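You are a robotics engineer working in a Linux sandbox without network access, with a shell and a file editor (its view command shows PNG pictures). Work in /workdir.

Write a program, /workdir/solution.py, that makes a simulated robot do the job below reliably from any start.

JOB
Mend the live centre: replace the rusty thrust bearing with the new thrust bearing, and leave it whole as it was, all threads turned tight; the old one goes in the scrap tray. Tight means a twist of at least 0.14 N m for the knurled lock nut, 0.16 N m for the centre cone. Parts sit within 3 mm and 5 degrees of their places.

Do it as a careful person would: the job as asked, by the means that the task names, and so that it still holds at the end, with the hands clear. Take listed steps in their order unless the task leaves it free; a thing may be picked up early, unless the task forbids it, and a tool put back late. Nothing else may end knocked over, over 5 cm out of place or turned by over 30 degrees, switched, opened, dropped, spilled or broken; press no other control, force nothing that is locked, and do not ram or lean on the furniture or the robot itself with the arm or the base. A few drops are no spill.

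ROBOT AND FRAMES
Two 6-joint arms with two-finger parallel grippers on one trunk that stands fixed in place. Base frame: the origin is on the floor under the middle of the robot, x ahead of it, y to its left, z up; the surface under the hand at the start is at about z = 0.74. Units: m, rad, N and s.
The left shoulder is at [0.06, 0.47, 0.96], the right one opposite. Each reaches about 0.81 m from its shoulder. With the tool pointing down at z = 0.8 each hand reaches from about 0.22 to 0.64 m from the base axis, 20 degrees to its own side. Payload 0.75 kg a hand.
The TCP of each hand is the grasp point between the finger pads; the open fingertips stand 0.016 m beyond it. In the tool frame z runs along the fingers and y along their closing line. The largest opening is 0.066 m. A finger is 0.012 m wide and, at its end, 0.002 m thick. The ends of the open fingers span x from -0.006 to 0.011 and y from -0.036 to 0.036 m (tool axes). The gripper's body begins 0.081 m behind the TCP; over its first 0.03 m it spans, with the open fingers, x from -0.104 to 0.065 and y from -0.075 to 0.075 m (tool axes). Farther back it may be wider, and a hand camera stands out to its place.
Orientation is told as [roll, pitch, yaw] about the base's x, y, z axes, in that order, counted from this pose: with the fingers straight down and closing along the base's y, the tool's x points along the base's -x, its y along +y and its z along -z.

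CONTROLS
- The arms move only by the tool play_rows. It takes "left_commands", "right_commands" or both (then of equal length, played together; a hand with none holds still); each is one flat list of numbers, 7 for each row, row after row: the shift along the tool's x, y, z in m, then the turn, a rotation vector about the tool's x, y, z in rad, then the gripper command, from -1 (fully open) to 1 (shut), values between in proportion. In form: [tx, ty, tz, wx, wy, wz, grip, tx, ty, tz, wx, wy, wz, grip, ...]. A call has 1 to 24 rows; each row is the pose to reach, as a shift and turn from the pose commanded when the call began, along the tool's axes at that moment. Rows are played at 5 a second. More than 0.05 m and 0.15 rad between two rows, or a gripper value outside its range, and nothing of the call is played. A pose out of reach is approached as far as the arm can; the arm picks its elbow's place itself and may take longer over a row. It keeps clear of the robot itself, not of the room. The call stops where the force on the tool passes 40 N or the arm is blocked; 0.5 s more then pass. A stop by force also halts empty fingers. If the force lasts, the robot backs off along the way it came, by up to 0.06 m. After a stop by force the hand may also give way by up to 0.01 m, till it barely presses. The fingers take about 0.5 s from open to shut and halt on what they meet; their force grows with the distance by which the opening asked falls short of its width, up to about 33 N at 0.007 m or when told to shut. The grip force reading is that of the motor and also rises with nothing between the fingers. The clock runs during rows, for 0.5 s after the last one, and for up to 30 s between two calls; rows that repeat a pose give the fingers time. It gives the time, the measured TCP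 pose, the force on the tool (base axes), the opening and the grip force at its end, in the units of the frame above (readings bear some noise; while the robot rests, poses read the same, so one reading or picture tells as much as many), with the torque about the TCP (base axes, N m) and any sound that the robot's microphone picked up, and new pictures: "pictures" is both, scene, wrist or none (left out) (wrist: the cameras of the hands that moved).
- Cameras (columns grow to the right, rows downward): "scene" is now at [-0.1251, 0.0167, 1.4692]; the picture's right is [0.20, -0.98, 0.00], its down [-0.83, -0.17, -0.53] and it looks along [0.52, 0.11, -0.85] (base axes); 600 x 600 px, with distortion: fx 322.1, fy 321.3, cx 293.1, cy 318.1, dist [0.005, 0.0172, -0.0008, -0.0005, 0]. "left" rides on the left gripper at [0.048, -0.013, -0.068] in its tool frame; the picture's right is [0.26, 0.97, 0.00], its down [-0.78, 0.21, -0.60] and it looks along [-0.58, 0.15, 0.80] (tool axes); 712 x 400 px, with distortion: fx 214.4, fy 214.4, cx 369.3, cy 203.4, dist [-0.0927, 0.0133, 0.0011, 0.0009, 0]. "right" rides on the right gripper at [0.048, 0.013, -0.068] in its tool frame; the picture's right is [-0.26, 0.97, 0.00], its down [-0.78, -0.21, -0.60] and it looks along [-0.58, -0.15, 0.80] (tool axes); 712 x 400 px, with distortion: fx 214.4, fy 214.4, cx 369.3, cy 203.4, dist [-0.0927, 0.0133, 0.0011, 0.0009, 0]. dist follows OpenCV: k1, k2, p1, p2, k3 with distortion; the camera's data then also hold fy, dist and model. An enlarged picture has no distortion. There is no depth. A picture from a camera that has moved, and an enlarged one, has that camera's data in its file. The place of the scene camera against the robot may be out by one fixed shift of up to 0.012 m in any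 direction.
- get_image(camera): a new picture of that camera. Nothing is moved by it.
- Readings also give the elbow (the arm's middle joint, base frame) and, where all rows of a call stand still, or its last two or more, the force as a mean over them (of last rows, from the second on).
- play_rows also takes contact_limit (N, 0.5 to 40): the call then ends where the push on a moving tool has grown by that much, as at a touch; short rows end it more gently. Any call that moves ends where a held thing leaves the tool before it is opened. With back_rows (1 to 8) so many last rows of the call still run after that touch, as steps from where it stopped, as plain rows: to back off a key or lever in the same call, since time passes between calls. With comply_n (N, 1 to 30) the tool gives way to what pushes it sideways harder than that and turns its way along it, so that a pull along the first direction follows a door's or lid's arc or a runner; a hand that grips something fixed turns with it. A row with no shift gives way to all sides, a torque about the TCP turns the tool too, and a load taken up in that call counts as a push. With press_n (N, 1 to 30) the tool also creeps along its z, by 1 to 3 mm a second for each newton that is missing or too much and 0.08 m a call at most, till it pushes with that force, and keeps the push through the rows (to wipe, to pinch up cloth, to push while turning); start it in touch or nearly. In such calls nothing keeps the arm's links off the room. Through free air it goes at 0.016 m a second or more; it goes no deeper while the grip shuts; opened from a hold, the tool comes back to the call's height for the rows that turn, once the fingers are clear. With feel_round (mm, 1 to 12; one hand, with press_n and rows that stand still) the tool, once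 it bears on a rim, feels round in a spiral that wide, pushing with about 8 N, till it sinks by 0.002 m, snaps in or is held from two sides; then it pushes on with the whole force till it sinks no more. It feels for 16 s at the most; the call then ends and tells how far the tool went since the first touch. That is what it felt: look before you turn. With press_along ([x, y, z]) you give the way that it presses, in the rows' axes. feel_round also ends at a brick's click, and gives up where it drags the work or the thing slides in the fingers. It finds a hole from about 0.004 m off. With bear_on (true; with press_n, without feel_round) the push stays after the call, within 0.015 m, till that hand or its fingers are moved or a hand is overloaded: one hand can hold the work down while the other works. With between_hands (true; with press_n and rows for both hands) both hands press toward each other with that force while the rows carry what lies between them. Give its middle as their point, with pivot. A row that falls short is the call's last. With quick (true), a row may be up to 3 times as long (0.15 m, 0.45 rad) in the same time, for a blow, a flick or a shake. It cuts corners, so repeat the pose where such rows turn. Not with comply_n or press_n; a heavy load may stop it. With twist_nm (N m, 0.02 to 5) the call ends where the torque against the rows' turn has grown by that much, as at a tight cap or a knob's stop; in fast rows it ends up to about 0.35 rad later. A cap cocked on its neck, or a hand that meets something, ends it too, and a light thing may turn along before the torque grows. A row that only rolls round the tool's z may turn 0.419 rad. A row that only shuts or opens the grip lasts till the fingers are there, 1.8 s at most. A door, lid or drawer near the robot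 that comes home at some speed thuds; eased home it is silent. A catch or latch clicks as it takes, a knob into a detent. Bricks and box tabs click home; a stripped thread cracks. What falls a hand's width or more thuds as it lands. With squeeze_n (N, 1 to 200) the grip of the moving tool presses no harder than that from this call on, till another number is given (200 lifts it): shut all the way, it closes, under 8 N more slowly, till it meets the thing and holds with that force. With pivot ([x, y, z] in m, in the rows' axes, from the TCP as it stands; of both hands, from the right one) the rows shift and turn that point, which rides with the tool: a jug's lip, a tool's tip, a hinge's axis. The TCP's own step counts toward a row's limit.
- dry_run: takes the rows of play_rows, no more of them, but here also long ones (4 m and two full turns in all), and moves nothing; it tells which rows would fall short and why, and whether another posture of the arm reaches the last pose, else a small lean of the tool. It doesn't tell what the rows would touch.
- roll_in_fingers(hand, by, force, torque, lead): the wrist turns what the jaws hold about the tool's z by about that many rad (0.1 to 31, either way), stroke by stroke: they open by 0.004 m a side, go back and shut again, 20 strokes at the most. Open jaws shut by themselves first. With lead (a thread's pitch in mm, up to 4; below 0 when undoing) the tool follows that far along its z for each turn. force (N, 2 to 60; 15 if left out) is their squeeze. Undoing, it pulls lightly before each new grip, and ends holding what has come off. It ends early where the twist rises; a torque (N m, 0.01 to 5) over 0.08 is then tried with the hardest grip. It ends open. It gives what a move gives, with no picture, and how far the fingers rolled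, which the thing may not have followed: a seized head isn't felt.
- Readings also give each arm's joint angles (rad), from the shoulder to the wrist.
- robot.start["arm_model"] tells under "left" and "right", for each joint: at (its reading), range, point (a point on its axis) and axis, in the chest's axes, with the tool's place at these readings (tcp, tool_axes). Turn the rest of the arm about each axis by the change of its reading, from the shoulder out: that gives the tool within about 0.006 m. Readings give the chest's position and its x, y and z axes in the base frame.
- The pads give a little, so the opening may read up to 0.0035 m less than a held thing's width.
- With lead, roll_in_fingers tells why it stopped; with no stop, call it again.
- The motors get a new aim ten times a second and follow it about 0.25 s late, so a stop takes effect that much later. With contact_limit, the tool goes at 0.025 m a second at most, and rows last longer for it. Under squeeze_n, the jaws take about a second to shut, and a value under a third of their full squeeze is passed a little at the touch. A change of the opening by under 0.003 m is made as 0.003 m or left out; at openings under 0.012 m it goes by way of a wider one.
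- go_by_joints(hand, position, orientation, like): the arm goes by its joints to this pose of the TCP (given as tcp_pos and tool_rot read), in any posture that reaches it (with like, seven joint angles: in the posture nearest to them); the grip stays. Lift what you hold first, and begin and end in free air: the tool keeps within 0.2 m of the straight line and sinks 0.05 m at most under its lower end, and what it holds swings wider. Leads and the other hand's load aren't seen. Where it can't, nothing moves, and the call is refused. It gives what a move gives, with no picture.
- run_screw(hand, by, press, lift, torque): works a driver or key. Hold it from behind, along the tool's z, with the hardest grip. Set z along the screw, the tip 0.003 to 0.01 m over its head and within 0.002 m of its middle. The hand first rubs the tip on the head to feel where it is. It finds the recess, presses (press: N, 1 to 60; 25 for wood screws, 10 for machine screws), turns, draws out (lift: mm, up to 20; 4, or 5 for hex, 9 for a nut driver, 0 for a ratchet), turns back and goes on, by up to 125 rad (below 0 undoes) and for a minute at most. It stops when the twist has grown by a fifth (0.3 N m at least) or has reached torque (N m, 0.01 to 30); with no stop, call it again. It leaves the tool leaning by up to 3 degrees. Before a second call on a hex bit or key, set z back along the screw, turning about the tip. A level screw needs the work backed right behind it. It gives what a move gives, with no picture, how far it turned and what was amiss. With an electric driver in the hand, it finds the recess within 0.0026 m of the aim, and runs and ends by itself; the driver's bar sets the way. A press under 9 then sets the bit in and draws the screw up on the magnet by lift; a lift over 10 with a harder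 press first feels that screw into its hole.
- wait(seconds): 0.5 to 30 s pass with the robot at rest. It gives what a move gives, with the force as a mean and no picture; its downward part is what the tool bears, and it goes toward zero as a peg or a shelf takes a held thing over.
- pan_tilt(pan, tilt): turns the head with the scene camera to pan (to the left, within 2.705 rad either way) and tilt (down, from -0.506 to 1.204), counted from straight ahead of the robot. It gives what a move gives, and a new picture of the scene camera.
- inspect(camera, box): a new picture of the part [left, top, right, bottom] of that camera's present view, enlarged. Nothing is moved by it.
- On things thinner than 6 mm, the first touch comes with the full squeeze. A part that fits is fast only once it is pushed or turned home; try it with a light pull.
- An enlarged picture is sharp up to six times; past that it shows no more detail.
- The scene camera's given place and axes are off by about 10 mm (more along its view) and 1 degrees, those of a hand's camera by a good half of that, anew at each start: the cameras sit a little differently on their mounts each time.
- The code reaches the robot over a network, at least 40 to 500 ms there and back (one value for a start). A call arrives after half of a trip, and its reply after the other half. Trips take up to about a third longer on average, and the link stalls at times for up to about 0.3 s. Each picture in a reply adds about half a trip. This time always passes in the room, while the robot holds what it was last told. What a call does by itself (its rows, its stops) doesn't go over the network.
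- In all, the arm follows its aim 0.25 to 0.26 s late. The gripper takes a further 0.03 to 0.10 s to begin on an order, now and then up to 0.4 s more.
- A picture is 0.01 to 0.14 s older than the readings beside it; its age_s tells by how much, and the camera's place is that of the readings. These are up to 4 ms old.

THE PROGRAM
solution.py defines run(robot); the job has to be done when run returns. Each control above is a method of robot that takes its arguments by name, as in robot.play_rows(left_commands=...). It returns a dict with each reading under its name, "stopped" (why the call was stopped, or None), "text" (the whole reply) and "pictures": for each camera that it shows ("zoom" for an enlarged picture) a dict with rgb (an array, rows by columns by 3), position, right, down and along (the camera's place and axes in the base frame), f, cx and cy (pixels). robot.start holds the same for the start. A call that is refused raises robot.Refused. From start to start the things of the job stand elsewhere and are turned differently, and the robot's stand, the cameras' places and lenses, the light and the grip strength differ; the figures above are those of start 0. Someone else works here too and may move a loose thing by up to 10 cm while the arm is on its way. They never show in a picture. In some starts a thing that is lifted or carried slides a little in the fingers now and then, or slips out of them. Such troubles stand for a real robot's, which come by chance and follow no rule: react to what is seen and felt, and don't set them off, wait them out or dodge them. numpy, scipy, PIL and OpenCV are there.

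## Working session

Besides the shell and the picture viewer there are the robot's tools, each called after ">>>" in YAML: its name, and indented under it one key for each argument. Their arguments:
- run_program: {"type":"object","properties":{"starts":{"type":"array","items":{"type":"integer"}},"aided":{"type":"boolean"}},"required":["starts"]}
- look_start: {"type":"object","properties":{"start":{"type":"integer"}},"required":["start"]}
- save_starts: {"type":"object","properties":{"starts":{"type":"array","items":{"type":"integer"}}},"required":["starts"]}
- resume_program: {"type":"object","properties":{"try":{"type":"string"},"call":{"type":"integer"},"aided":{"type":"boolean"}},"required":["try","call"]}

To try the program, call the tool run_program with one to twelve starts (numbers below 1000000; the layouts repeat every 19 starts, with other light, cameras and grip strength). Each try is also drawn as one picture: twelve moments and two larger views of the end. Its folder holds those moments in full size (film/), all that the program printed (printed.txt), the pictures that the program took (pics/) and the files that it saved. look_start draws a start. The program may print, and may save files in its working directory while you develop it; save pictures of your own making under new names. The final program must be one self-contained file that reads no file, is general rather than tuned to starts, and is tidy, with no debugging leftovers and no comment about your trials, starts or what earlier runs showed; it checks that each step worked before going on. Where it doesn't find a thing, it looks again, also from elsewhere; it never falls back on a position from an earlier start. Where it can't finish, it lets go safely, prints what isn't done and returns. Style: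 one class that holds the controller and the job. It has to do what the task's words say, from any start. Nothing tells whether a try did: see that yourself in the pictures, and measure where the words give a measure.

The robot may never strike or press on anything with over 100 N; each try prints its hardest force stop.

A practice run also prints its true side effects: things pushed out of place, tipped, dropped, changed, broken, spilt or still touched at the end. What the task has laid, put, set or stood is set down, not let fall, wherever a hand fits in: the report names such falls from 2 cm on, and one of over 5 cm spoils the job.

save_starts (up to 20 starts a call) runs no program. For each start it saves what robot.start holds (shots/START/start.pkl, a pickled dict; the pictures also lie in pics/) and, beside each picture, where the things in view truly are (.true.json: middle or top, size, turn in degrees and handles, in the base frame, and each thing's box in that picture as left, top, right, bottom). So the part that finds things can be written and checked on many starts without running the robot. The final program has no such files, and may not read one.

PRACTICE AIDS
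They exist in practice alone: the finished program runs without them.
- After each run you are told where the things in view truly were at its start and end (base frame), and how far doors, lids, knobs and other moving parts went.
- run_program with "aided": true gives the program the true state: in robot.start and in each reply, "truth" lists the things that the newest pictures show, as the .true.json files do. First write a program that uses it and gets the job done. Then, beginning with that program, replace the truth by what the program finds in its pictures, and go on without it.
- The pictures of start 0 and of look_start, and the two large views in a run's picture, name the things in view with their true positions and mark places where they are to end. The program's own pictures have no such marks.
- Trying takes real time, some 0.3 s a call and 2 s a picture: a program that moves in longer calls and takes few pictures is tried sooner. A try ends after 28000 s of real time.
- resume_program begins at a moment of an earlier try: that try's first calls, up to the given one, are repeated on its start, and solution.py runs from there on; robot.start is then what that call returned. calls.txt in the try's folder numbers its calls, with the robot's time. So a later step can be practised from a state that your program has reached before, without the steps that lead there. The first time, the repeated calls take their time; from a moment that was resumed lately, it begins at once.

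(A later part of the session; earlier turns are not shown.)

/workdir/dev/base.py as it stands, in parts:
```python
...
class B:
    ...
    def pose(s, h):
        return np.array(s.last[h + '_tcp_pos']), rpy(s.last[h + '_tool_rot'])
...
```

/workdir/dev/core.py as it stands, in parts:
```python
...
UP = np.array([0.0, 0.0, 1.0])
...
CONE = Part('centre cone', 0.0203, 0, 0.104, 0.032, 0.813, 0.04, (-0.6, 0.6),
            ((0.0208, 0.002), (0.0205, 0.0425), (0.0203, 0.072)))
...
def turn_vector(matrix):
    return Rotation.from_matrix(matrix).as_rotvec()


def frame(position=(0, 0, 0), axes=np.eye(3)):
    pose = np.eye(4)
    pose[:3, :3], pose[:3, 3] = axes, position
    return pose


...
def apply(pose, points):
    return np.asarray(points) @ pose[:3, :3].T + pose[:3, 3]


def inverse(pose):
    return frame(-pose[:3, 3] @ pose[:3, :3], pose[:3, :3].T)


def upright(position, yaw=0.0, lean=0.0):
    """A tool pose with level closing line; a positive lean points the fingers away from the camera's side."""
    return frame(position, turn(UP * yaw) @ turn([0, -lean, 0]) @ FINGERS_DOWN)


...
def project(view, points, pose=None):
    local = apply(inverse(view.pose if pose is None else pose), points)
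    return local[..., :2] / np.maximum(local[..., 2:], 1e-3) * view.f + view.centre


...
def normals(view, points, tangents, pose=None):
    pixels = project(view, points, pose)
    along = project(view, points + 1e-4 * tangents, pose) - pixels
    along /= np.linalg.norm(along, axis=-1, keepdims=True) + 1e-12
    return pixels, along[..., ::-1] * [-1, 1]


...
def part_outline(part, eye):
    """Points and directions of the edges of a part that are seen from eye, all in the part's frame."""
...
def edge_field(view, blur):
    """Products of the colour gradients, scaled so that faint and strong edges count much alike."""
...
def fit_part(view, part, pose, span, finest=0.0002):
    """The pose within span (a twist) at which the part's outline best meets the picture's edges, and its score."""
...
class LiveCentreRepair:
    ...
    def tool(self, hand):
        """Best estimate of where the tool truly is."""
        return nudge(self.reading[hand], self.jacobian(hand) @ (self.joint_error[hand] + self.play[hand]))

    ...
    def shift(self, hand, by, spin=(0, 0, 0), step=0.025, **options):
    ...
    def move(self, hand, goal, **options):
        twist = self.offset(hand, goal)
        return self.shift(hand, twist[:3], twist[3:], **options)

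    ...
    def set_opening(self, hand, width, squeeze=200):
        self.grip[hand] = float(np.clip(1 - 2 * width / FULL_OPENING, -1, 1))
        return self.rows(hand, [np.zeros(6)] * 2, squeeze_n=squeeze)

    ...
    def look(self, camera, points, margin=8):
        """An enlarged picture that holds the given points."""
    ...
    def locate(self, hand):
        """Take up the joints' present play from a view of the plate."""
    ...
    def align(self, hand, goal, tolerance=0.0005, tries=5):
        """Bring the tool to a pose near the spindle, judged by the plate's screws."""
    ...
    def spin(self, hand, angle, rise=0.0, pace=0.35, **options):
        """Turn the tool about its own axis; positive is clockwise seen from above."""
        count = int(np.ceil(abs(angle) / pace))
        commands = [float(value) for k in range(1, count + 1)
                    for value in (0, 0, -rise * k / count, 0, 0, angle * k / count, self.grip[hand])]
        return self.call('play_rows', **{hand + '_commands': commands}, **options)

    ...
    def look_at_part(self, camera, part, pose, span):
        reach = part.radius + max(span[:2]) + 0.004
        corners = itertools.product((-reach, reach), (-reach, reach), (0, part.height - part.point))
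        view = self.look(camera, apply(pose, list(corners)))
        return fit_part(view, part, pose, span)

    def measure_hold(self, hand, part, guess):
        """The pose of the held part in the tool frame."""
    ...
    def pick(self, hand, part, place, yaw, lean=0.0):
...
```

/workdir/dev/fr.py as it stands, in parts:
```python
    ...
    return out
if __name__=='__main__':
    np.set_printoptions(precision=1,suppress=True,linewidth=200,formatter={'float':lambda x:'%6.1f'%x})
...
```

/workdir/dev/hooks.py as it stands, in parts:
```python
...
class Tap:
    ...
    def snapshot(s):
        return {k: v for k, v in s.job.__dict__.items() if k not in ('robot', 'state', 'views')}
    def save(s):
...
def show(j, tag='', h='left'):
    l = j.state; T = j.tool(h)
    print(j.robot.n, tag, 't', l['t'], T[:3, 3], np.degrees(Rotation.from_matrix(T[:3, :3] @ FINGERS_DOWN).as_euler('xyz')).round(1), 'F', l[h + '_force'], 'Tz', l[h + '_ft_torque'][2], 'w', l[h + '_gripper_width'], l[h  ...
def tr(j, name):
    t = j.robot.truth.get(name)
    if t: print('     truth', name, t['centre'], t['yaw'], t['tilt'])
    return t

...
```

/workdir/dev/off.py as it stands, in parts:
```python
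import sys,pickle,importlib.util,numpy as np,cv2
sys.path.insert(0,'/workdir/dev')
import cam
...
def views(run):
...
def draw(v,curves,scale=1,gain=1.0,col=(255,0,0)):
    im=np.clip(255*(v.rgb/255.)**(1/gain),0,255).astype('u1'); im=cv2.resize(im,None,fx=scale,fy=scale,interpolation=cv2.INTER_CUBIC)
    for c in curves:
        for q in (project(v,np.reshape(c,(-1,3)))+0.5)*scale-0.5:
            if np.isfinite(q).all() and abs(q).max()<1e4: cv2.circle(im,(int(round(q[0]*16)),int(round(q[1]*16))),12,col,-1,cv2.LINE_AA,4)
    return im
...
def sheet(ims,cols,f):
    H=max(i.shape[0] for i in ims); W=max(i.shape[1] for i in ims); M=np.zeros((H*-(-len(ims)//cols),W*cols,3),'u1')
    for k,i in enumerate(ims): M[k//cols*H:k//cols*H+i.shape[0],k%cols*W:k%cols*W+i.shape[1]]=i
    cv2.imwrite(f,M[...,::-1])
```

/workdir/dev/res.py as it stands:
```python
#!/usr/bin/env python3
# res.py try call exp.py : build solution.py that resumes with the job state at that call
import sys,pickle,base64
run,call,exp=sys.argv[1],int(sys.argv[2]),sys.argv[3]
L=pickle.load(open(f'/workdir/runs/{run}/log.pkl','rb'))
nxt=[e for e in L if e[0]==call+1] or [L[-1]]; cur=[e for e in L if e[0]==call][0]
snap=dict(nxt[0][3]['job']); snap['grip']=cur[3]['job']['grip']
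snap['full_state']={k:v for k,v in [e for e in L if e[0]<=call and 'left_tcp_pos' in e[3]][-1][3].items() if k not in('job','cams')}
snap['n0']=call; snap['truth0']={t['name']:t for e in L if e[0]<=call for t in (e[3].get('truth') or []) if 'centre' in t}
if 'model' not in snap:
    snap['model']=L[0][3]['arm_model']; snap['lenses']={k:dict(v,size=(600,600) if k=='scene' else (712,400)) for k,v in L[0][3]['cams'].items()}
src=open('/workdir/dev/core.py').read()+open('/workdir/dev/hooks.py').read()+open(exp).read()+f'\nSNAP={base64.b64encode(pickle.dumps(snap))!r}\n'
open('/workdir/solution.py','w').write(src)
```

```bash
cd /workdir; grep -v -E "locate|STOPPED" runs/015_start0/printed.txt | cut -c1-130 | head -40
```

```text
  hold new thrust bearing [ 2.   0.1 17.9] 0.43
  align [ 1.9 -3.  -3.4] [-1.1 -1.3 -0.2]
  align [-1.3  0.8 -8.2] [0.8 0.7 0.3]
  align [-0.3  0.3 -2.4] [ 0.2  0.  -0.3]
  align [-0.3 -0.5  0.9] [-0.2 -0.2  0.1]
  align [0.8 0.7 0.1] [ 0.1  0.3 -0.2]
  align [-0.3 -0.5 -0.6] [ 0.1 -0.   0. ]
407 over t 591.3 [0.4317 0.1292 0.9045] [ -0.1  -0.  -40.1] F [0.4, -0.9, 2.1] Tz 0.03 w 0.0309 33.3
408 down t 596.2 [0.4321 0.1283 0.8407] [ -0.1  -0.1 -40.3] F [-1.9, 1.2, -2.2] Tz 0.01 w 0.0309 32.9
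     truth thrust bearing [0.43, 0.13, 0.831] 106.0 0
412 up t 600.4 [0.4329 0.1291 0.9152] [  0.3   1.  -40.2] F [1.4, -2.1, -3.3] Tz 0.0 w 0.046 0.0
413 above t 603.6 [0.3821 0.3894 0.9156] [ -1.5  -0.2 -17.5] F [4.8, -1.3, -0.8] Tz -0.01 w 0.046 0.0
  pick [ 2.  -0.3  0. ] 0.53
  pick [ 1.5 -0.1  0.9] 0.43 [-0.1  0.5 -1.6]
  pick [ 2.5 -0.1 -1. ] 0.44 [ 4.8 -1.6 -0.1]
  pick [ 1.9 -0.   0.5] 0.43 [-1.2  0.1  2.2]
  pick [ 2.5 -0.  -1.1] 0.44 [ 1.9  0.3 -1.7]
426 picked t 623.2 [0.3857 0.3874 0.7795] [  0.1  -0.  -17.3] F [0.8, -0.5, 4.9] Tz 0.03 w 0.0216 32.6
427 lifted t 625.7 [0.3908 0.3867 0.9223] [  0.3  -0.3 -16.6] F [2.2, 0.1, -3.1] Tz 0.0 w 0.0216 33.3
428 there t 628.9 [0.4341 0.1319 0.9232] [  0.7   0.1 -39.9] F [-4.7, 5.4, -1.6] Tz -0.03 w 0.0216 32.9
  hold brass spacer [ 0.4  0.  21.2] 0.43
  align [ -3.9  -2.3 -16.3] [-0.7  0.2 -0.3]
  align [-1.7 -2.5  2.3] [-0.4 -0.2 -0.2]
  align [1.  0.3 1.2] [ 0.  -0.1  0.2]
  align [-0.8 -0.  -0.9] [-0.2  0.3  0.1]
  align [ 0.9 -0.2  0.7] [-0.1 -0.3 -0.3]
  align [-0.6  0.6 -1.7] [0.3 0.2 0.2]
440 over t 644.4 [0.4309 0.1292 0.9089] [ -0.1  -0.3 -40.4] F [0.8, -1.1, 1.7] Tz 0.03 w 0.0216 33.0
441 down t 647.4 [0.4302 0.1296 0.878 ] [ -0.2  -0.  -40.4] F [1.2, -1.0, -2.1] Tz 0.0 w 0.0216 33.1
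     truth brass spacer [0.43, 0.13, 0.863] 44.0 0
445 up t 651.1 [0.4303 0.1305 0.9205] [  0.    0.8 -40.5] F [1.1, -0.8, -4.4] Tz 0.01 w 0.0367 0.1
446 above t 653.7 [0.4308 0.3184 0.9172] [ -1.    0.  -16.6] F [6.3, -1.8, -1.1] Tz 0.02 w 0.0367 0.1
  pick [ 1.8 -0.1  0. ] 0.55
  pick [ 1.6 -0.1 -0.1] 0.52 [-0.6 -0.3 -3.9]
  pick [ 1.3 -0.4  0.5] 0.5 [-0.5  0.7 -0.3]
455 picked t 667.4 [0.4348 0.3171 0.7611] [ -0.2   0.2 -17.3] F [0.4, 0.0, 7.2] Tz 0.01 w 0.0304 32.7
456 lifted t 669.8 [0.4382 0.317  0.9196] [  0.1   0.2 -16.5] F [0.4, -0.4, -4.3] Tz 0.0 w 0.0304 32.5
457 there t 672.4 [0.4312 0.1292 0.9215] [  0.5   0.2 -40.2] F [-5.2, 4.1, -1.0] Tz 0.04 w 0.0304 33.3
  hold sealed ball bearing [ 1.3  0.  17.3] 0.48
  align [ -0.6  -0.3 -18.6] [-0.6  0.1  0.1]
```

```bash
cd /workdir; tail -3 runs/015_start0/calls.txt | cut -c1-150; cat > dev/e11.py <<'E'
def go(j, tap):
    h = 'left'; c = j.plate[:3, 3] * [1, 1, 0]; name = 'knurled lock nut'
    def pic(name):
        j.look('scene', [c + [0.04, 0.04, 0.92], c + [-0.04, -0.04, 0.8]]); return tr(j, name)
    def j6(): return j.state[h + '_joint angles'][6]
    print(j6())
    j.spin(h, 2.8, rise=-0.004); show(j, 'first'); pic(name); print(j6())
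    for k in range(9):
        j.set_opening(h, 0.04); j.spin(h, -5.6, pace=0.41); j.set_opening(h, 0); show(j, 'shut')
        r = j.spin(h, 5.6, rise=-0.0013, pace=0.41, twist_nm=0.08); show(j, 'turned'); pic(name); print(j6(), r['text'][:60] if r['stopped'] else '')
        if r['stopped']:
            break
    for k in range(14):
        r = j.spin(h, 0.025); show(j, 'tight'); print(j6(), [l for l in r['text'].split('\n') if 'sound' in l or 'heard' in l])
    pic(name)
E
python3 dev/res.py 015_start0 492 dev/e11.py
```

```text
490 719.4 s inspect
491 721.7 s play_rows
492 721.8 s inspect
```

>>> resume_program:
  try: "015_start0"
  call: 492
  aided: true

```text
start 0: the program ran to its end; ended at 804 s after 47 calls; force stops 0; side effects: ball bearing is still touched; centre nut is still touched; picture: runs/016_start0/film.png
truly, at the start (base frame, m): thrust bearing middle [0.309, 0.144, 0.747], turned 104.0 degrees; centre cone middle [0.43, 0.13, 0.865], turned -90.0 degrees; scrap tray top [0.423, -0.107, 0.744], turned 67.0 degrees; scrap tray middle [0.423, -0.107, 0.755], turned 67.0 degrees; green parts tray middle [0.43, 0.355, 0.746], turned -90.0 degrees
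truly, at the end (base frame, m): thrust bearing middle [0.43, 0.13, 0.83], turned 105.0 degrees; brass spacer middle [0.43, 0.13, 0.845], turned 41.0 degrees; sealed ball bearing middle [0.43, 0.13, 0.858], turned 11.0 degrees; knurled lock nut middle [0.43, 0.13, 0.872], turned -83.0 degrees; centre cone middle [0.483, 0.428, 0.796], turned 15.0 degrees; rusty thrust bearing middle [0.383, 0.387, 0.751], turned 165.0 degrees; scrap tray top [0.423, -0.107, 0.744], turned 67.0 degrees; leaflet middle [0.704, 0.122, 0.873], turned -100.0 degrees; scrap tray middle [0.423, -0.107, 0.755], turned 67.0 degrees; green parts tray middle [0.429, 0.369, 0.746], turned -90.0 degrees
, -0.7] Tz 0.02 w 0.0258 32.6
     truth knurled lock nut [0.43, 0.13, 0.874] 162.0 0
-2.749 
517 shut t 776.0 [0.4305 0.1288 0.8828] [  0.3  -0.4 120.1] F [0.8, -1.7, 2.6] Tz -0.06 w 0.0252 33.2
518 turned t 781.0 [0.4308 0.1292 0.8817] [ -0.2  -0.4 159.7] F [-0.9, -0.2, 0.2] Tz 0.04 w 0.0252 33.8
     truth knurled lock nut [0.43, 0.13, 0.873] -157.0 0
-2.752 
522 shut t 787.4 [0.4309 0.1286 0.8809] [  0.3  -0.3 120.2] F [0.5, -0.7, 0.5] Tz -0.02 w 0.0256 32.9
523 play_rows STOPPED stopped in row 13 (left hand): the torque grew by the amount asked; the commanded pose is now the measured one
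523 turned t 792.9 [0.4311 0.1303 0.8799] [  -0.5   -0.  -145.9] F [-2.0, 1.9, 0.6] Tz -0.05 w 0.0254 32.7
     truth knurled lock nut [0.43, 0.13, 0.872] -64.0 0
-1.806 t: 792.9
left_tcp_pos: [0.43, 0.1293, 0.8796]
left_tool_rot:
525 tight t 793.8 [0.4311 0.1303 0.8799] [  -0.5   -0.  -145.8] F [0.9, -2.0, 0.5] Tz 0.05 w 0.0254 33.3
-1.805 []
526 tight t 794.6 [0.4312 0.1303 0.8799] [  -0.5   -0.1 -147.1] F [0.2, -0.1, -0.6] Tz 0.07 w 0.0254 32.6
-1.827 []
527 tight t 795.4 [0.4311 0.1303 0.8799] [  -0.6   -0.1 -148.6] F [-0.2, -0.1, -0.2] Tz 0.09 w 0.0254 33.2
-1.854 []
528 tight t 796.2 [0.4312 0.1303 0.8799] [  -0.6   -0.1 -150.1] F [-3.4, 2.3, -0.6] Tz 0.07 w 0.0254 32.8
-1.88 []
529 tight t 797.0 [0.4312 0.1303 0.8799] [  -0.6   -0.1 -151.3] F [1.3, -1.5, 0.8] Tz 0.09 w 0.0254 33.4
-1.902 []
530 tight t 797.8 [0.4312 0.1302 0.8799] [  -0.5   -0.1 -152.8] F [0.6, 0.2, 0.1] Tz 0.12 w 0.0254 32.6
-1.929 []
531 tight t 798.6 [0.4312 0.1302 0.8799] [  -0.5   -0.1 -154.5] F [0.3, 0.5, -0.8] Tz 0.08 w 0.0254 32.8
-1.955 []
532 tight t 799.4 [0.4313 0.1302 0.8798] [  -0.5   -0.2 -155.5] F [0.5, -1.2, 0.1] Tz 0.09 w 0.0254 32.6
-1.976 []
533 tight t 800.2 [0.4313 0.1302 0.8799] [  -0.5   -0.2 -157.2] F [-1.3, -0.6, 0.1] Tz 0.11 w 0.0254 32.6
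-2.004 []
534 tight t 801.0 [0.4314 0.1301 0.8798] [  -0.4   -0.2 -158.4] F [2.5, -3.8, 2.1] Tz 0.14 w 0.0254 32.7
-2.026 []
535 tight t 801.8 [0.4313 0.1301 0.8799] [  -0.5   -0.2 -160. ] F [-2.9, 2.4, -0.3] Tz 0.13 w 0.0254 32.6
-2.053 []
536 tight t 802.6 [0.4314 0.1301 0.8798] [  -0.5   -0.2 -161.2] F [3.4, -3.2, 2.0] Tz 0.13 w 0.0252 32.8
-2.075 []
537 tight t 803.4 [0.4313 0.13   0.8798] [  -0.3   -0.3 -163.2] F [-0.6, 0.3, 0.1] Tz 0.12 w 0.0252 32.9
-2.11 []
538 tight t 804.2 [0.4314 0.13   0.8798] [  -0.4   -0.2 -164. ] F [0.5, -2.6, 1.8] Tz 0.12 w 0.0252 33.6
-2.122 []
     truth knurled lock nut [0.43, 0.13, 0.872] -82.0 0
```

```bash
cd /workdir; cat > dev/e12.py <<'E'
def go(j, tap):
    h = 'left'; c = j.plate[:3, 3] * [1, 1, 0]; name = 'knurled lock nut'
    def pic(name):
        j.look('scene', [c + [0.04, 0.04, 0.92], c + [-0.04, -0.04, 0.8]]); return tr(j, name)
    def j6(): return j.state[h + '_joint angles'][6]
    j.set_opening(h, 0.044); j.spin(h, -4.0, pace=0.41)
    R = upright(c, 1.15)[:3, :3]
    j.align(h, frame(c + UP * 0.884 - 0.001 * R[:, 0], R), tries=3); j.set_opening(h, 0); show(j, 'shut'); pic(name)
    for k in range(24):
        r = j.call('play_rows', left_commands=[0, 0, 0, 0, 0, 0.1, 1] * 4)
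        print(round(j6(), 3), r['left_ft_torque'][2], r['left_tcp_pos'][2], r['left_gripper_width'], [k for k in r if 'mean' in k or 'sound' in k], r['text'].split('\n')[-1][:40] if k == 0 else '')
        if k % 3 == 2: pic(name)
    print(r['text'])
E
python3 dev/res.py 016_start0 539 dev/e12.py
```

```text
(no output)
```

>>> resume_program:
  try: "016_start0"
  call: 539
  aided: true

```text
start 0: the program ran to its end; ended at 854 s after 43 calls; force stops 0; side effects: centre nut is still touched; picture: runs/017_start0/film.png
truly, at the start (base frame, m): thrust bearing middle [0.309, 0.144, 0.747], turned 104.0 degrees; centre cone middle [0.43, 0.13, 0.865], turned -90.0 degrees; scrap tray top [0.423, -0.107, 0.744], turned 67.0 degrees; scrap tray middle [0.423, -0.107, 0.755], turned 67.0 degrees; green parts tray middle [0.43, 0.355, 0.746], turned -90.0 degrees
truly, at the end (base frame, m): thrust bearing middle [0.43, 0.13, 0.831], turned 105.0 degrees; brass spacer middle [0.43, 0.13, 0.845], turned 41.0 degrees; sealed ball bearing middle [0.43, 0.13, 0.858], turned 9.0 degrees; knurled lock nut middle [0.43, 0.13, 0.871], turned 141.0 degrees; centre cone middle [0.483, 0.428, 0.796], turned 15.0 degrees; rusty thrust bearing middle [0.383, 0.387, 0.751], turned 165.0 degrees; scrap tray top [0.423, -0.107, 0.744], turned 67.0 degrees; scrap tray middle [0.423, -0.107, 0.755], turned 67.0 degrees; leaflet middle [0.704, 0.122, 0.873], turned -100.0 degrees; green parts tray middle [0.429, 0.369, 0.746], turned -90.0 degrees
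'right_mean force'] 
     truth knurled lock nut [0.43, 0.13, 0.871] -117.0 0
1.196 -0.01 0.8831 0.0258 ['left_mean force', 'right_mean force'] 
1.091 0.03 0.8831 0.0258 ['left_mean force', 'right_mean force'] 
0.993 0.02 0.883 0.0258 ['left_mean force', 'right_mean force'] 
     truth knurled lock nut [0.43, 0.13, 0.871] -134.0 0
0.895 0.01 0.883 0.0258 ['left_mean force', 'right_mean force'] 
0.794 0.03 0.883 0.0258 ['left_mean force', 'right_mean force'] 
0.695 0.05 0.883 0.0258 ['left_mean force', 'right_mean force'] 
     truth knurled lock nut [0.43, 0.13, 0.871] -151.0 0
0.593 0.05 0.883 0.0258 ['left_mean force', 'right_mean force'] 
0.494 0.05 0.8829 0.0258 ['left_mean force', 'right_mean force'] 
0.394 0.04 0.8829 0.0258 ['left_mean force', 'right_mean force'] 
     truth knurled lock nut [0.43, 0.13, 0.871] -168.0 0
0.295 0.04 0.8829 0.0258 ['left_mean force', 'right_mean force'] 
0.192 0.02 0.8829 0.0258 ['left_mean force', 'right_mean force'] 
0.094 0.05 0.8829 0.0258 ['left_mean force', 'right_mean force'] 
     truth knurled lock nut [0.43, 0.13, 0.871] 175.0 0
-0.009 0.01 0.8828 0.0258 ['left_mean force', 'right_mean force'] 
-0.106 -0.01 0.8828 0.0258 ['left_mean force', 'right_mean force'] 
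-0.206 0.04 0.8828 0.0258 ['left_mean force', 'right_mean force'] 
     truth knurled lock nut [0.43, 0.13, 0.871] 158.0 0
-0.305 -0.01 0.8827 0.0258 ['left_mean force', 'right_mean force'] 
-0.407 0.06 0.8827 0.0258 ['left_mean force', 'right_mean force'] 
-0.506 0.01 0.8827 0.0258 ['left_mean force', 'right_mean force'] 
     truth knurled lock nut [0.43, 0.13, 0.871] 141.0 0
t: 853.7
left_tcp_pos: [0.4289, 0.1288, 0.8827]
left_tool_rot: [-0.006, -0.016, -1.242]
left_force: [-1.2, 0.1, 7.4]
left_mean force: [-0.7, -0.14, 6.68]
left_ft_torque: [0.06, 0.16, 0.01]
left_gripper_width: 0.0258
left_finger_force: 33.2
left_joint angles: [0.742, 0.588, 0.0, 1.304, 0.014, 1.241, -0.506]
left_elbow: [0.2191, 0.3238, 1.1771]
right_tcp_pos: [0.2993, -0.3508, 1.0482]
right_tool_rot: [0.014, 0.0, 0.002]
right_force: [0.1, 0.2, 0.6]
right_mean force: [0.3, -0.04, -0.15]
right_ft_torque: [-0.01, 0.0, -0.02]
right_gripper_width: 0.0659
right_finger_force: 0.0
right_joint angles: [0.454, -0.305, 0.0, 1.93, 0.014, 1.511, 0.45]
right_elbow: [0.0301, -0.4849, 1.2641]
left joints allow a turn about the tool's z of: [2.443, -3.491]
chest position: [-0.0001, -0.0001, 0.96]
chest axes: [[1.0, 0.0, 0.0001], [0.0, 1.0, 0.0], [-0.0001, 0.0, 1.0]]
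head pan, tilt: [0.201, 1.009]
```

```bash
cd /workdir; tail -1 runs/017_start0/calls.txt; cat > dev/e12.py <<'E'
def go(j, tap):
    h = 'left'; c = j.plate[:3, 3] * [1, 1, 0]; name = 'knurled lock nut'
    def pic(name):
        j.look('scene', [c + [0.04, 0.04, 0.92], c + [-0.04, -0.04, 0.8]]); return tr(j, name)
    def j6(): return j.state[h + '_joint angles'][6]
    j.set_opening(h, 0.044); j.spin(h, -3.3, pace=0.41); j.set_opening(h, 0); show(j, 'shut'); pic(name)
    r = j.spin(h, 5.0, twist_nm=0.1, pace=0.3); show(j, 'run'); pic(name); a = j6(); print(a)
    for k in range(20):
        r = j.call('play_rows', left_commands=[0, 0, 0, 0, 0, 0.02, 1] * 2)
        print('lag', round(j6() - a + 0.02 * (k + 1), 3), r['left_ft_torque'][2], r['left_tcp_pos'][2], r['left_gripper_width'], [l for l in r['text'].split('\n') if 'sound' in l or 'micro' in l])
        if k % 4 == 3: pic(name)
E
python3 dev/res.py 017_start0 582 dev/e12.py
```

```text
582 853.8 s inspect
```

>>> resume_program:
  try: "017_start0"
  call: 582
  aided: true

```text
start 0: the program ran to its end; ended at 882 s after 31 calls; force stops 0; side effects: centre nut is still touched; picture: runs/018_start0/film.png
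truly, at the start (base frame, m): thrust bearing middle [0.309, 0.144, 0.747], turned 104.0 degrees; centre cone middle [0.43, 0.13, 0.865], turned -90.0 degrees; scrap tray top [0.423, -0.107, 0.744], turned 67.0 degrees; scrap tray middle [0.423, -0.107, 0.755], turned 67.0 degrees; green parts tray middle [0.43, 0.355, 0.746], turned -90.0 degrees
truly, at the end (base frame, m): thrust bearing middle [0.43, 0.13, 0.831], turned 105.0 degrees; brass spacer middle [0.43, 0.13, 0.845], turned 41.0 degrees; sealed ball bearing middle [0.43, 0.13, 0.858], turned 9.0 degrees; knurled lock nut middle [0.43, 0.13, 0.871], turned 100.0 degrees; centre cone middle [0.483, 0.428, 0.796], turned 15.0 degrees; rusty thrust bearing middle [0.383, 0.387, 0.751], turned 165.0 degrees; scrap tray top [0.423, -0.107, 0.744], turned 67.0 degrees; leaflet middle [0.704, 0.122, 0.873], turned -100.0 degrees; scrap tray middle [0.423, -0.107, 0.755], turned 67.0 degrees; green parts tray middle [0.429, 0.369, 0.746], turned -90.0 degrees
585 shut t 859.5 [0.4296 0.131  0.8813] [ -0.2  -0.1 117.2] F [-1.9, 1.1, 4.5] Tz 0.0 w 0.0258 32.4
     truth knurled lock nut [0.43, 0.13, 0.871] 142.0 0
587 play_rows STOPPED stopped in row 3 (left hand): the torque grew by the amount asked; the commanded pose is now the measured one
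587 run t 861.0 [0.43   0.1312 0.8812] [-0.2 -0.1 87.2] F [-1.9, 2.8, -0.7] Tz -0.09 w 0.0254 32.9
     truth knurled lock nut [0.43, 0.13, 0.871] 106.0 0
2.264
lag 0.02 0.04 0.8808 0.0254 []
lag 0.04 0.2 0.8808 0.0254 []
lag 0.049 0.27 0.8808 0.0254 []
lag 0.05 0.29 0.8808 0.0254 []
     truth knurled lock nut [0.43, 0.13, 0.871] 104.0 0
lag 0.051 0.26 0.8808 0.0254 []
lag 0.052 0.28 0.8807 0.0254 []
lag 0.052 0.29 0.8807 0.0254 []
lag 0.053 0.23 0.8806 0.0254 []
     truth knurled lock nut [0.43, 0.13, 0.871] 100.0 0
lag 0.063 0.39 0.8806 0.0254 []
lag 0.078 0.49 0.8806 0.0254 []
lag 0.066 0.41 0.8806 0.0254 []
lag 0.063 0.43 0.8806 0.0256 []
     truth knurled lock nut [0.43, 0.13, 0.871] 100.0 0
lag 0.057 0.39 0.8806 0.0256 []
lag 0.06 0.35 0.8806 0.0258 []
lag 0.055 0.32 0.8806 0.0258 []
lag 0.053 0.31 0.8806 0.0258 []
     truth knurled lock nut [0.43, 0.13, 0.871] 100.0 0
lag 0.046 0.29 0.8806 0.0258 []
lag 0.051 0.3 0.8806 0.0258 []
lag 0.048 0.27 0.8806 0.0258 []
lag 0.047 0.26 0.8807 0.0258 []
     truth knurled lock nut [0.43, 0.13, 0.871] 100.0 0
```

```bash
cd /workdir
tail -1 runs/018_start0/calls.txt; cat > dev/e13.py <<'E'
def go(j, tap):
    h = 'left'; c = j.plate[:3, 3] * [1, 1, 0]; name = 'centre cone'; part = CONE._replace(hold=0.036)
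    def pic(name):
        j.look('scene', [c + [0.04, 0.04, 0.96], c + [-0.04, -0.04, 0.8]]); return tr(j, name)
    def j6(): return j.state[h + '_joint angles'][6]
    yaw = -0.7; R = upright(c, yaw)[:3, :3]
    j.set_opening(h, 0.046); j.shift(h, UP * 0.04); j.spin(h, j6())
    j.move(h, upright([0.483, 0.428, 0.92], -0.2))
    hold = j.pick(h, part, np.array([0.483, 0.428, 0.744]), -0.2); show(j, 'picked'); print(hold[:3, 3])
    j.shift(h, UP * (0.935 - j.tool(h)[2, 3])); show(j, 'lifted'); hold = j.measure_hold(h, part, hold); j.move(h, upright(c + UP * 0.935, yaw)); show(j, 'there')
    hold = j.measure_hold(h, part, hold)
    j.align(h, frame(c + [0, 0, 0.887] - R @ hold[:3, 3], R), tries=5); show(j, 'over'); pic(name)
    for k in range(4):
        z = j.tool(h)[2, 3]
        j.shift(h, -UP * (z - 0.036 - 0.808), step=0.004, contact_limit=6); show(j, 'down'); pic(name)
        hold = j.measure_hold(h, part, hold); j.locate(h); print('    part', apply(j.tool(h), hold[:3, 3]))
        if j.tool(h)[2, 3] < 0.036 + 0.821: break
E
python3 dev/res.py 018_start0 613 dev/e13.py
```

```text
613 881.9 s inspect
```

>>> resume_program:
  try: "018_start0"
  call: 613
  aided: true

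```text
start 0: the program ran to its end; ended at 938 s after 43 calls; force stops 0; side effects: centre cone is still touched; picture: runs/019_start0/film.png
truly, at the start (base frame, m): thrust bearing middle [0.309, 0.144, 0.747], turned 104.0 degrees; centre cone middle [0.43, 0.13, 0.865], turned -90.0 degrees; scrap tray top [0.423, -0.107, 0.744], turned 67.0 degrees; scrap tray middle [0.423, -0.107, 0.755], turned 67.0 degrees; green parts tray middle [0.43, 0.355, 0.746], turned -90.0 degrees
truly, at the end (base frame, m): thrust bearing middle [0.43, 0.13, 0.831], turned 104.0 degrees; sealed ball bearing middle [0.43, 0.13, 0.858], turned 13.0 degrees; knurled lock nut middle [0.43, 0.13, 0.871], turned 100.0 degrees; centre cone middle [0.43, 0.13, 0.87], turned -18.0 degrees; rusty thrust bearing middle [0.383, 0.387, 0.751], turned 165.0 degrees; scrap tray top [0.423, -0.107, 0.744], turned 67.0 degrees; scrap tray middle [0.423, -0.107, 0.755], turned 67.0 degrees; green parts tray middle [0.429, 0.369, 0.746], turned -90.0 degrees; leaflet middle [0.704, 0.122, 0.873], turned -100.0 degrees
  pick [-0.6  1.4  0. ] 0.31
  pick [-0.8  0.6 -0.5] 0.35 [-2.2 -0.7 -2.8]
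  pick [-1.   0.9 -0.5] 0.34 [-0.3  0.1  0.5]
626 picked t 904.0 [0.4845 0.4285 0.7785] [  0.    0.  -11.5] F [1.6, 0.2, 5.6] Tz 0.09 w 0.0416 32.9
[0.0025 0.     0.035 ]
627 lifted t 906.4 [0.4879 0.4301 0.9288] [  0.1   0.7 -11. ] F [1.3, 0.1, -7.8] Tz -0.01 w 0.0416 32.7
  hold centre cone [ 1.9 -0.4 35.4] 0.31
629 there t 910.4 [0.4303 0.1308 0.943 ] [  1.5  -0.6 -39.8] F [-5.4, 6.0, -4.7] Tz 0.03 w 0.0416 32.6
  hold centre cone [ 2.1 -0.4 35.2] 0.32
  locate 3 [ 0.02 -0.   -0.   -0.01 -0.05  0.01] 0.1
  align [  0.9  -1.5 -20.8] [-0.9  1.5 -0.3]
  locate 3 [ 0.01 -0.    0.    0.   -0.04  0.01] 0.2
  align [-0.9 -0.2  0.8] [-0.1  0.4  0.6]
  locate 3 [ 0.   -0.04 -0.02  0.   -0.01  0.01] 0.1
  align [-1.2  0.3  0.5] [-0.2  0.   0. ]
  locate 3 [ 0.01 -0.01  0.    0.01 -0.    0.  ] 0.2
  align [ 0.8 -0.5 -0.1] [-0.2 -0.4 -0.1]
  locate 3 [ 0.02 -0.02 -0.   -0.01 -0.01  0.01] 0.2
  align [-0.8 -0.1  1. ] [0.  0.1 0. ]
  locate 3 [-0.   -0.01 -0.01 -0.01 -0.02  0.  ] 0.1
  align [ 1.7  0.2 -0.9] [ 0.1 -0.1 -0.1]
641 over t 926.1 [0.4302 0.1288 0.9231] [ -0.1   0.  -40. ] F [-0.2, 1.0, -2.3] Tz 0.01 w 0.0416 33.0
     truth centre cone [0.43, 0.129, 0.939] -14.0 0
643 play_rows STOPPED stopped in row 11 (left hand): the force on the tool changed by as much as was asked; the commanded pose now l
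643 down t 929.5 [0.4317 0.1283 0.8939] [ -0.1   0.  -40.2] F [-2.3, 1.0, -6.1] Tz 0.05 w 0.0416 33.0
     truth centre cone [0.434, 0.126, 0.91] -15.0 7
  hold centre cone [ 4.5 -0.9 28.3] 0.23
  locate 3 [ 0.01 -0.03 -0.   -0.01  0.01  0.03] 0.1
    part [0.4277 0.131  0.8661]
648 play_rows STOPPED stopped in row 9 (left hand): the force on the tool changed by as much as was asked; the commanded pose now li
648 down t 933.5 [0.4313 0.1289 0.8746] [ -0.2   0.1 -40.2] F [0.0, -0.2, -3.8] Tz 0.0 w 0.0416 32.4
     truth centre cone [0.433, 0.127, 0.891] -15.0 7
  hold centre cone [ 4.1 -1.1 30.7] 0.23
  locate 3 [ 0.01 -0.05 -0.   -0.03  0.04  0.01] 0.3
    part [0.4271 0.1311 0.8445]
653 play_rows STOPPED stopped in row 8 (left hand): the force on the tool changed by as much as was asked; the commanded pose now li
653 down t 937.3 [0.4303 0.1298 0.8534] [ -0.    0.6 -40.6] F [0.5, -0.2, 2.7] Tz 0.01 w 0.0412 32.1
     truth centre cone [0.43, 0.13, 0.87] -18.0 0
  hold centre cone [ 1.7 -0.5 35.5] 0.38
  locate 3 [ 0.04 -0.05  0.01 -0.05  0.06  0.04] 0.2
    part [0.4281 0.1311 0.818 ]
```

```bash
cd /workdir; grep -v -E "locate|STOPPED" runs/019_start0/printed.txt | cut -c1-130 | head -24
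```

```text
  pick [-0.6  1.4  0. ] 0.31
  pick [-0.8  0.6 -0.5] 0.35 [-2.2 -0.7 -2.8]
  pick [-1.   0.9 -0.5] 0.34 [-0.3  0.1  0.5]
626 picked t 904.0 [0.4845 0.4285 0.7785] [  0.    0.  -11.5] F [1.6, 0.2, 5.6] Tz 0.09 w 0.0416 32.9
[0.0025 0.     0.035 ]
627 lifted t 906.4 [0.4879 0.4301 0.9288] [  0.1   0.7 -11. ] F [1.3, 0.1, -7.8] Tz -0.01 w 0.0416 32.7
  hold centre cone [ 1.9 -0.4 35.4] 0.31
629 there t 910.4 [0.4303 0.1308 0.943 ] [  1.5  -0.6 -39.8] F [-5.4, 6.0, -4.7] Tz 0.03 w 0.0416 32.6
  hold centre cone [ 2.1 -0.4 35.2] 0.32
  align [  0.9  -1.5 -20.8] [-0.9  1.5 -0.3]
  align [-0.9 -0.2  0.8] [-0.1  0.4  0.6]
  align [-1.2  0.3  0.5] [-0.2  0.   0. ]
  align [ 0.8 -0.5 -0.1] [-0.2 -0.4 -0.1]
  align [-0.8 -0.1  1. ] [0.  0.1 0. ]
  align [ 1.7  0.2 -0.9] [ 0.1 -0.1 -0.1]
641 over t 926.1 [0.4302 0.1288 0.9231] [ -0.1   0.  -40. ] F [-0.2, 1.0, -2.3] Tz 0.01 w 0.0416 33.0
     truth centre cone [0.43, 0.129, 0.939] -14.0 0
643 down t 929.5 [0.4317 0.1283 0.8939] [ -0.1   0.  -40.2] F [-2.3, 1.0, -6.1] Tz 0.05 w 0.0416 33.0
     truth centre cone [0.434, 0.126, 0.91] -15.0 7
  hold centre cone [ 4.5 -0.9 28.3] 0.23
    part [0.4277 0.131  0.8661]
648 down t 933.5 [0.4313 0.1289 0.8746] [ -0.2   0.1 -40.2] F [0.0, -0.2, -3.8] Tz 0.0 w 0.0416 32.4
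     truth centre cone [0.433, 0.127, 0.891] -15.0 7
  hold centre cone [ 4.1 -1.1 30.7] 0.23
```

```bash
cd /workdir; tail -1 runs/019_start0/calls.txt; cat > dev/e14.py <<'E'
def go(j, tap):
    h = 'left'; c = j.plate[:3, 3] * [1, 1, 0]; name = 'centre cone'
    def pic(name):
        j.look('scene', [c + [0.04, 0.04, 0.92], c + [-0.04, -0.04, 0.8]]); return tr(j, name)
    def j6(): return j.state[h + '_joint angles'][6]
    j.spin(h, 2.7, rise=-0.003); show(j, 'first'); pic(name)
    for k in range(7):
        j.set_opening(h, 0.056); j.spin(h, -5.5, pace=0.41); j.set_opening(h, 0, 16); show(j, 'shut')
        r = j.spin(h, 5.5, rise=-0.0013, pace=0.35, twist_nm=0.1); show(j, 'turned'); pic(name)
        if r['stopped']: break
    j.set_opening(h, 0); a = j6()
    for k in range(8):
        r = j.call('play_rows', left_commands=[0, 0, 0, 0, 0, 0.012, 1] * 2)
        print('lag', round(j6() - a + 0.012 * (k + 1), 3), r['left_ft_torque'][2], r['left_tcp_pos'][2], r['left_gripper_width'], [l for l in r['text'].split('\n') if 'sound' in l or 'micro' in l])
    pic(name); j.spin(h, -0.05); j.set_opening(h, 0.06); j.spin(h, j6())
    j.dbg = lambda *a: None
    for z, x, yaw in ((0.849, 0, -0.7), (0.856, 0.002, -0.2), (0.846, -0.003, -1.3), (0.87, 0, -0.7), (0.89, 0, -0.2), (0.93, 0, -0.7)):
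        j.move(h, upright(c + [x, 0, z], yaw)); j.locate(h)
        j.look_at_part(h, CONE, frame(c + UP * CONE.seat), [0.002, 0.002, 0, 0, 0, 0]); print('view', tap.n)
    del j.dbg
E
sed -i "s/if k not in ('robot', 'state', 'views')/if k not in ('robot', 'state', 'views', 'dbg')/" dev/hooks.py
python3 dev/res.py 019_start0 656 dev/e14.py
```

```text
656 937.9 s inspect
```

>>> resume_program:
  try: "019_start0"
  call: 656
  aided: true

```text
start 0: the program ran to its end; ended at 1006 s after 48 calls; force stops 0; side effects: none; picture: runs/020_start0/film.png
truly, at the start (base frame, m): thrust bearing middle [0.309, 0.144, 0.747], turned 104.0 degrees; centre cone middle [0.43, 0.13, 0.865], turned -90.0 degrees; scrap tray top [0.423, -0.107, 0.744], turned 67.0 degrees; scrap tray middle [0.423, -0.107, 0.755], turned 67.0 degrees; green parts tray middle [0.43, 0.355, 0.746], turned -90.0 degrees
truly, at the end (base frame, m): thrust bearing middle [0.43, 0.13, 0.831], turned 104.0 degrees; sealed ball bearing middle [0.43, 0.13, 0.858], turned 13.0 degrees; knurled lock nut middle [0.43, 0.13, 0.871], turned 100.0 degrees; centre cone middle [0.43, 0.13, 0.865], turned -10.0 degrees; rusty thrust bearing middle [0.383, 0.387, 0.751], turned 165.0 degrees; scrap tray top [0.423, -0.107, 0.744], turned 67.0 degrees; leaflet middle [0.704, 0.122, 0.873], turned -100.0 degrees; scrap tray middle [0.423, -0.107, 0.755], turned 67.0 degrees; green parts tray middle [0.429, 0.369, 0.746], turned -90.0 degrees
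657 first t 940.2 [0.4305 0.1298 0.8527] [ -0.3  -0.4 165.4] F [-1.8, 2.4, -0.1] Tz 0.02 w 0.0412 31.5
     truth centre cone [0.43, 0.13, 0.869] -173.0 0
661 shut t 947.4 [0.4304 0.1296 0.8524] [  0.3  -0.4 119.9] F [-2.7, 2.1, -0.3] Tz 0.03 w 0.0416 14.5
662 turned t 951.2 [0.4308 0.1292 0.8515] [ -0.2  -0.3 165.3] F [-0.9, 0.3, 1.4] Tz 0.0 w 0.0409 15.9
     truth centre cone [0.43, 0.13, 0.868] -125.0 0
666 shut t 957.5 [0.4306 0.1294 0.8505] [  0.3  -0.4 119.8] F [0.2, 0.5, 1.6] Tz 0.0 w 0.0418 16.2
667 turned t 964.1 [0.4305 0.1295 0.8495] [  0.   -0.3 165.1] F [-0.2, 1.4, -0.5] Tz 0.04 w 0.0418 16.3
     truth centre cone [0.43, 0.13, 0.867] -80.0 0
671 shut t 970.5 [0.4304 0.1295 0.8507] [  0.3  -0.6 120. ] F [-2.4, 3.0, 2.5] Tz -0.01 w 0.0409 16.4
672 play_rows STOPPED stopped in row 16 (left hand): the torque grew by the amount asked; the commanded pose is now the measured one
672 turned t 976.0 [0.4308 0.1296 0.8494] [  -0.3   -0.3 -173.5] F [0.2, 0.1, 0.8] Tz -0.29 w 0.0405 14.7
     truth centre cone [0.43, 0.13, 0.865] -9.0 0
lag 0.012 -0.17 0.8488 0.0403 []
lag 0.024 -0.07 0.8488 0.0403 []
lag 0.036 0.04 0.8488 0.0403 []
lag 0.048 0.16 0.8488 0.0403 []
lag 0.06 0.23 0.8488 0.0403 []
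lag 0.063 0.28 0.8488 0.0403 []
lag 0.068 0.31 0.8488 0.0403 []
lag 0.064 0.33 0.8488 0.0403 []
     truth centre cone [0.43, 0.13, 0.865] -10.0 0
view 689
view 692
view 695
view 698
view 701
view 704
```

```bash
cd /workdir
cat > dev/rims.py <<'E'
import sys; sys.path.insert(0,'/workdir/dev')
from off import *
def rim_scan(items,part,k,dr=0.0012,dh=0.003):
    r0,h0=part.rims[k]; R=np.arange(-dr,dr+1e-9,1e-4); H=np.arange(-dh,dh+1e-9,2e-4) if dh else [0.]; S=np.zeros((len(R),len(H))); per=[]
    for v,P in items:
        if not hasattr(v,'fld'): v.fld=edge_field(v,1.2)
        p,t=part_outline(part._replace(rims=(part.rims[k],)),apply(inverse(P),v.pose[:3,3])); m=t[:,2]==0; p,t=p[m],t[m]
        if not len(p): continue
        x,y=normals(v,apply(P,p),t@P[:3,:3].T)[1].T; s=np.zeros_like(S)
        for a,d in enumerate(R):
            q=p*[(r0+d)/r0,(r0+d)/r0,1]+np.outer(H,UP)[:,None]
            f=cv2.remap(v.fld,project(v,apply(P,q)).astype('f4'),None,1); ac=f[...,0]*x*x+2*f[...,1]*x*y+f[...,2]*y*y
            s[a]=(np.sqrt(abs(ac))-np.sqrt(abs(f[...,0]+f[...,2]-ac))).mean(1)
        S+=s; per.append(s)
    a,b=np.unravel_index(S.argmax(),S.shape); return round(r0+R[a],5),round(h0+H[b],5),[round(s[a,b],2) for s in per]
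if __name__=='__main__':
    V=views('020_start0'); P=frame([.43,.13,.813]); items=[(V[n]()[1],P) for n in (689,692,695,698,701,704)]
    rims=[]
    for k in range(3): o=rim_scan(items,CONE,k); print(o); rims.append(o[:2])
    part=CONE._replace(rims=rims); ims=[]
    for v,_ in items:
        Q,s=fit_part(v,part,P,[.004,.004,.004,0,0,0]); Q2,s2=fit_part(v,part,Q,[.002,.002,.002,.1,.1,0]); print((Q[:3,3]-P[:3,3])*1e3,s,(Q2[:3,3]-P[:3,3])*1e3,np.degrees(turn_vector(Q2[:3,:3])))
        ims.append(draw(v,[apply(P,part_outline(part,apply(inverse(P),v.pose[:3,3]))[0])],1,1.3))
    sheet(ims[:4],2,'/tmp/m1.png')
E
python3 dev/rims.py
```

```text
(np.float64(0.0207), np.float64(0.0004), [np.float64(0.5), np.float64(0.47), np.float64(0.49), np.float64(0.4), np.float64(0.46), np.float64(0.39)])
(np.float64(0.0207), np.float64(0.0415), [np.float64(0.35), np.float64(0.28), np.float64(0.12), np.float64(0.31), np.float64(0.32), np.float64(0.29)])
(np.float64(0.0209), np.float64(0.0718), [np.float64(0.54), np.float64(0.65), np.float64(0.44), np.float64(0.7), np.float64(0.69), np.float64(0.61)])
[0.125 0.25  0.   ] 0.3766008377758733 [ 0.22    0.4401 -0.0003] [ 0.2094 -0.1047 -0.0002]
[-0.125 -0.125  0.25 ] 0.3627232221689284 [-0.125  -0.3151  0.25  ] [-0.2094  0.      0.    ]
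[0.125 0.125 0.25 ] 0.3224775809132653 [-3.0903  3.715  -0.0931] [2.3035 2.3036 0.0023]
[-0.125  0.125  0.25 ] 0.3827369826165702 [-0.22   -0.0651  0.2389] [-0.2094  0.1047  0.0002]
[0.    0.125 0.   ] 0.38652579205124127 [-0.0651  0.22   -0.2503] [ 0.1047  0.2094 -0.0002]
[0.   0.25 0.25] 0.4028429325416061 [-2.2706 -0.1599  0.8715] [-0.3141  1.6753 -0.0061]
```

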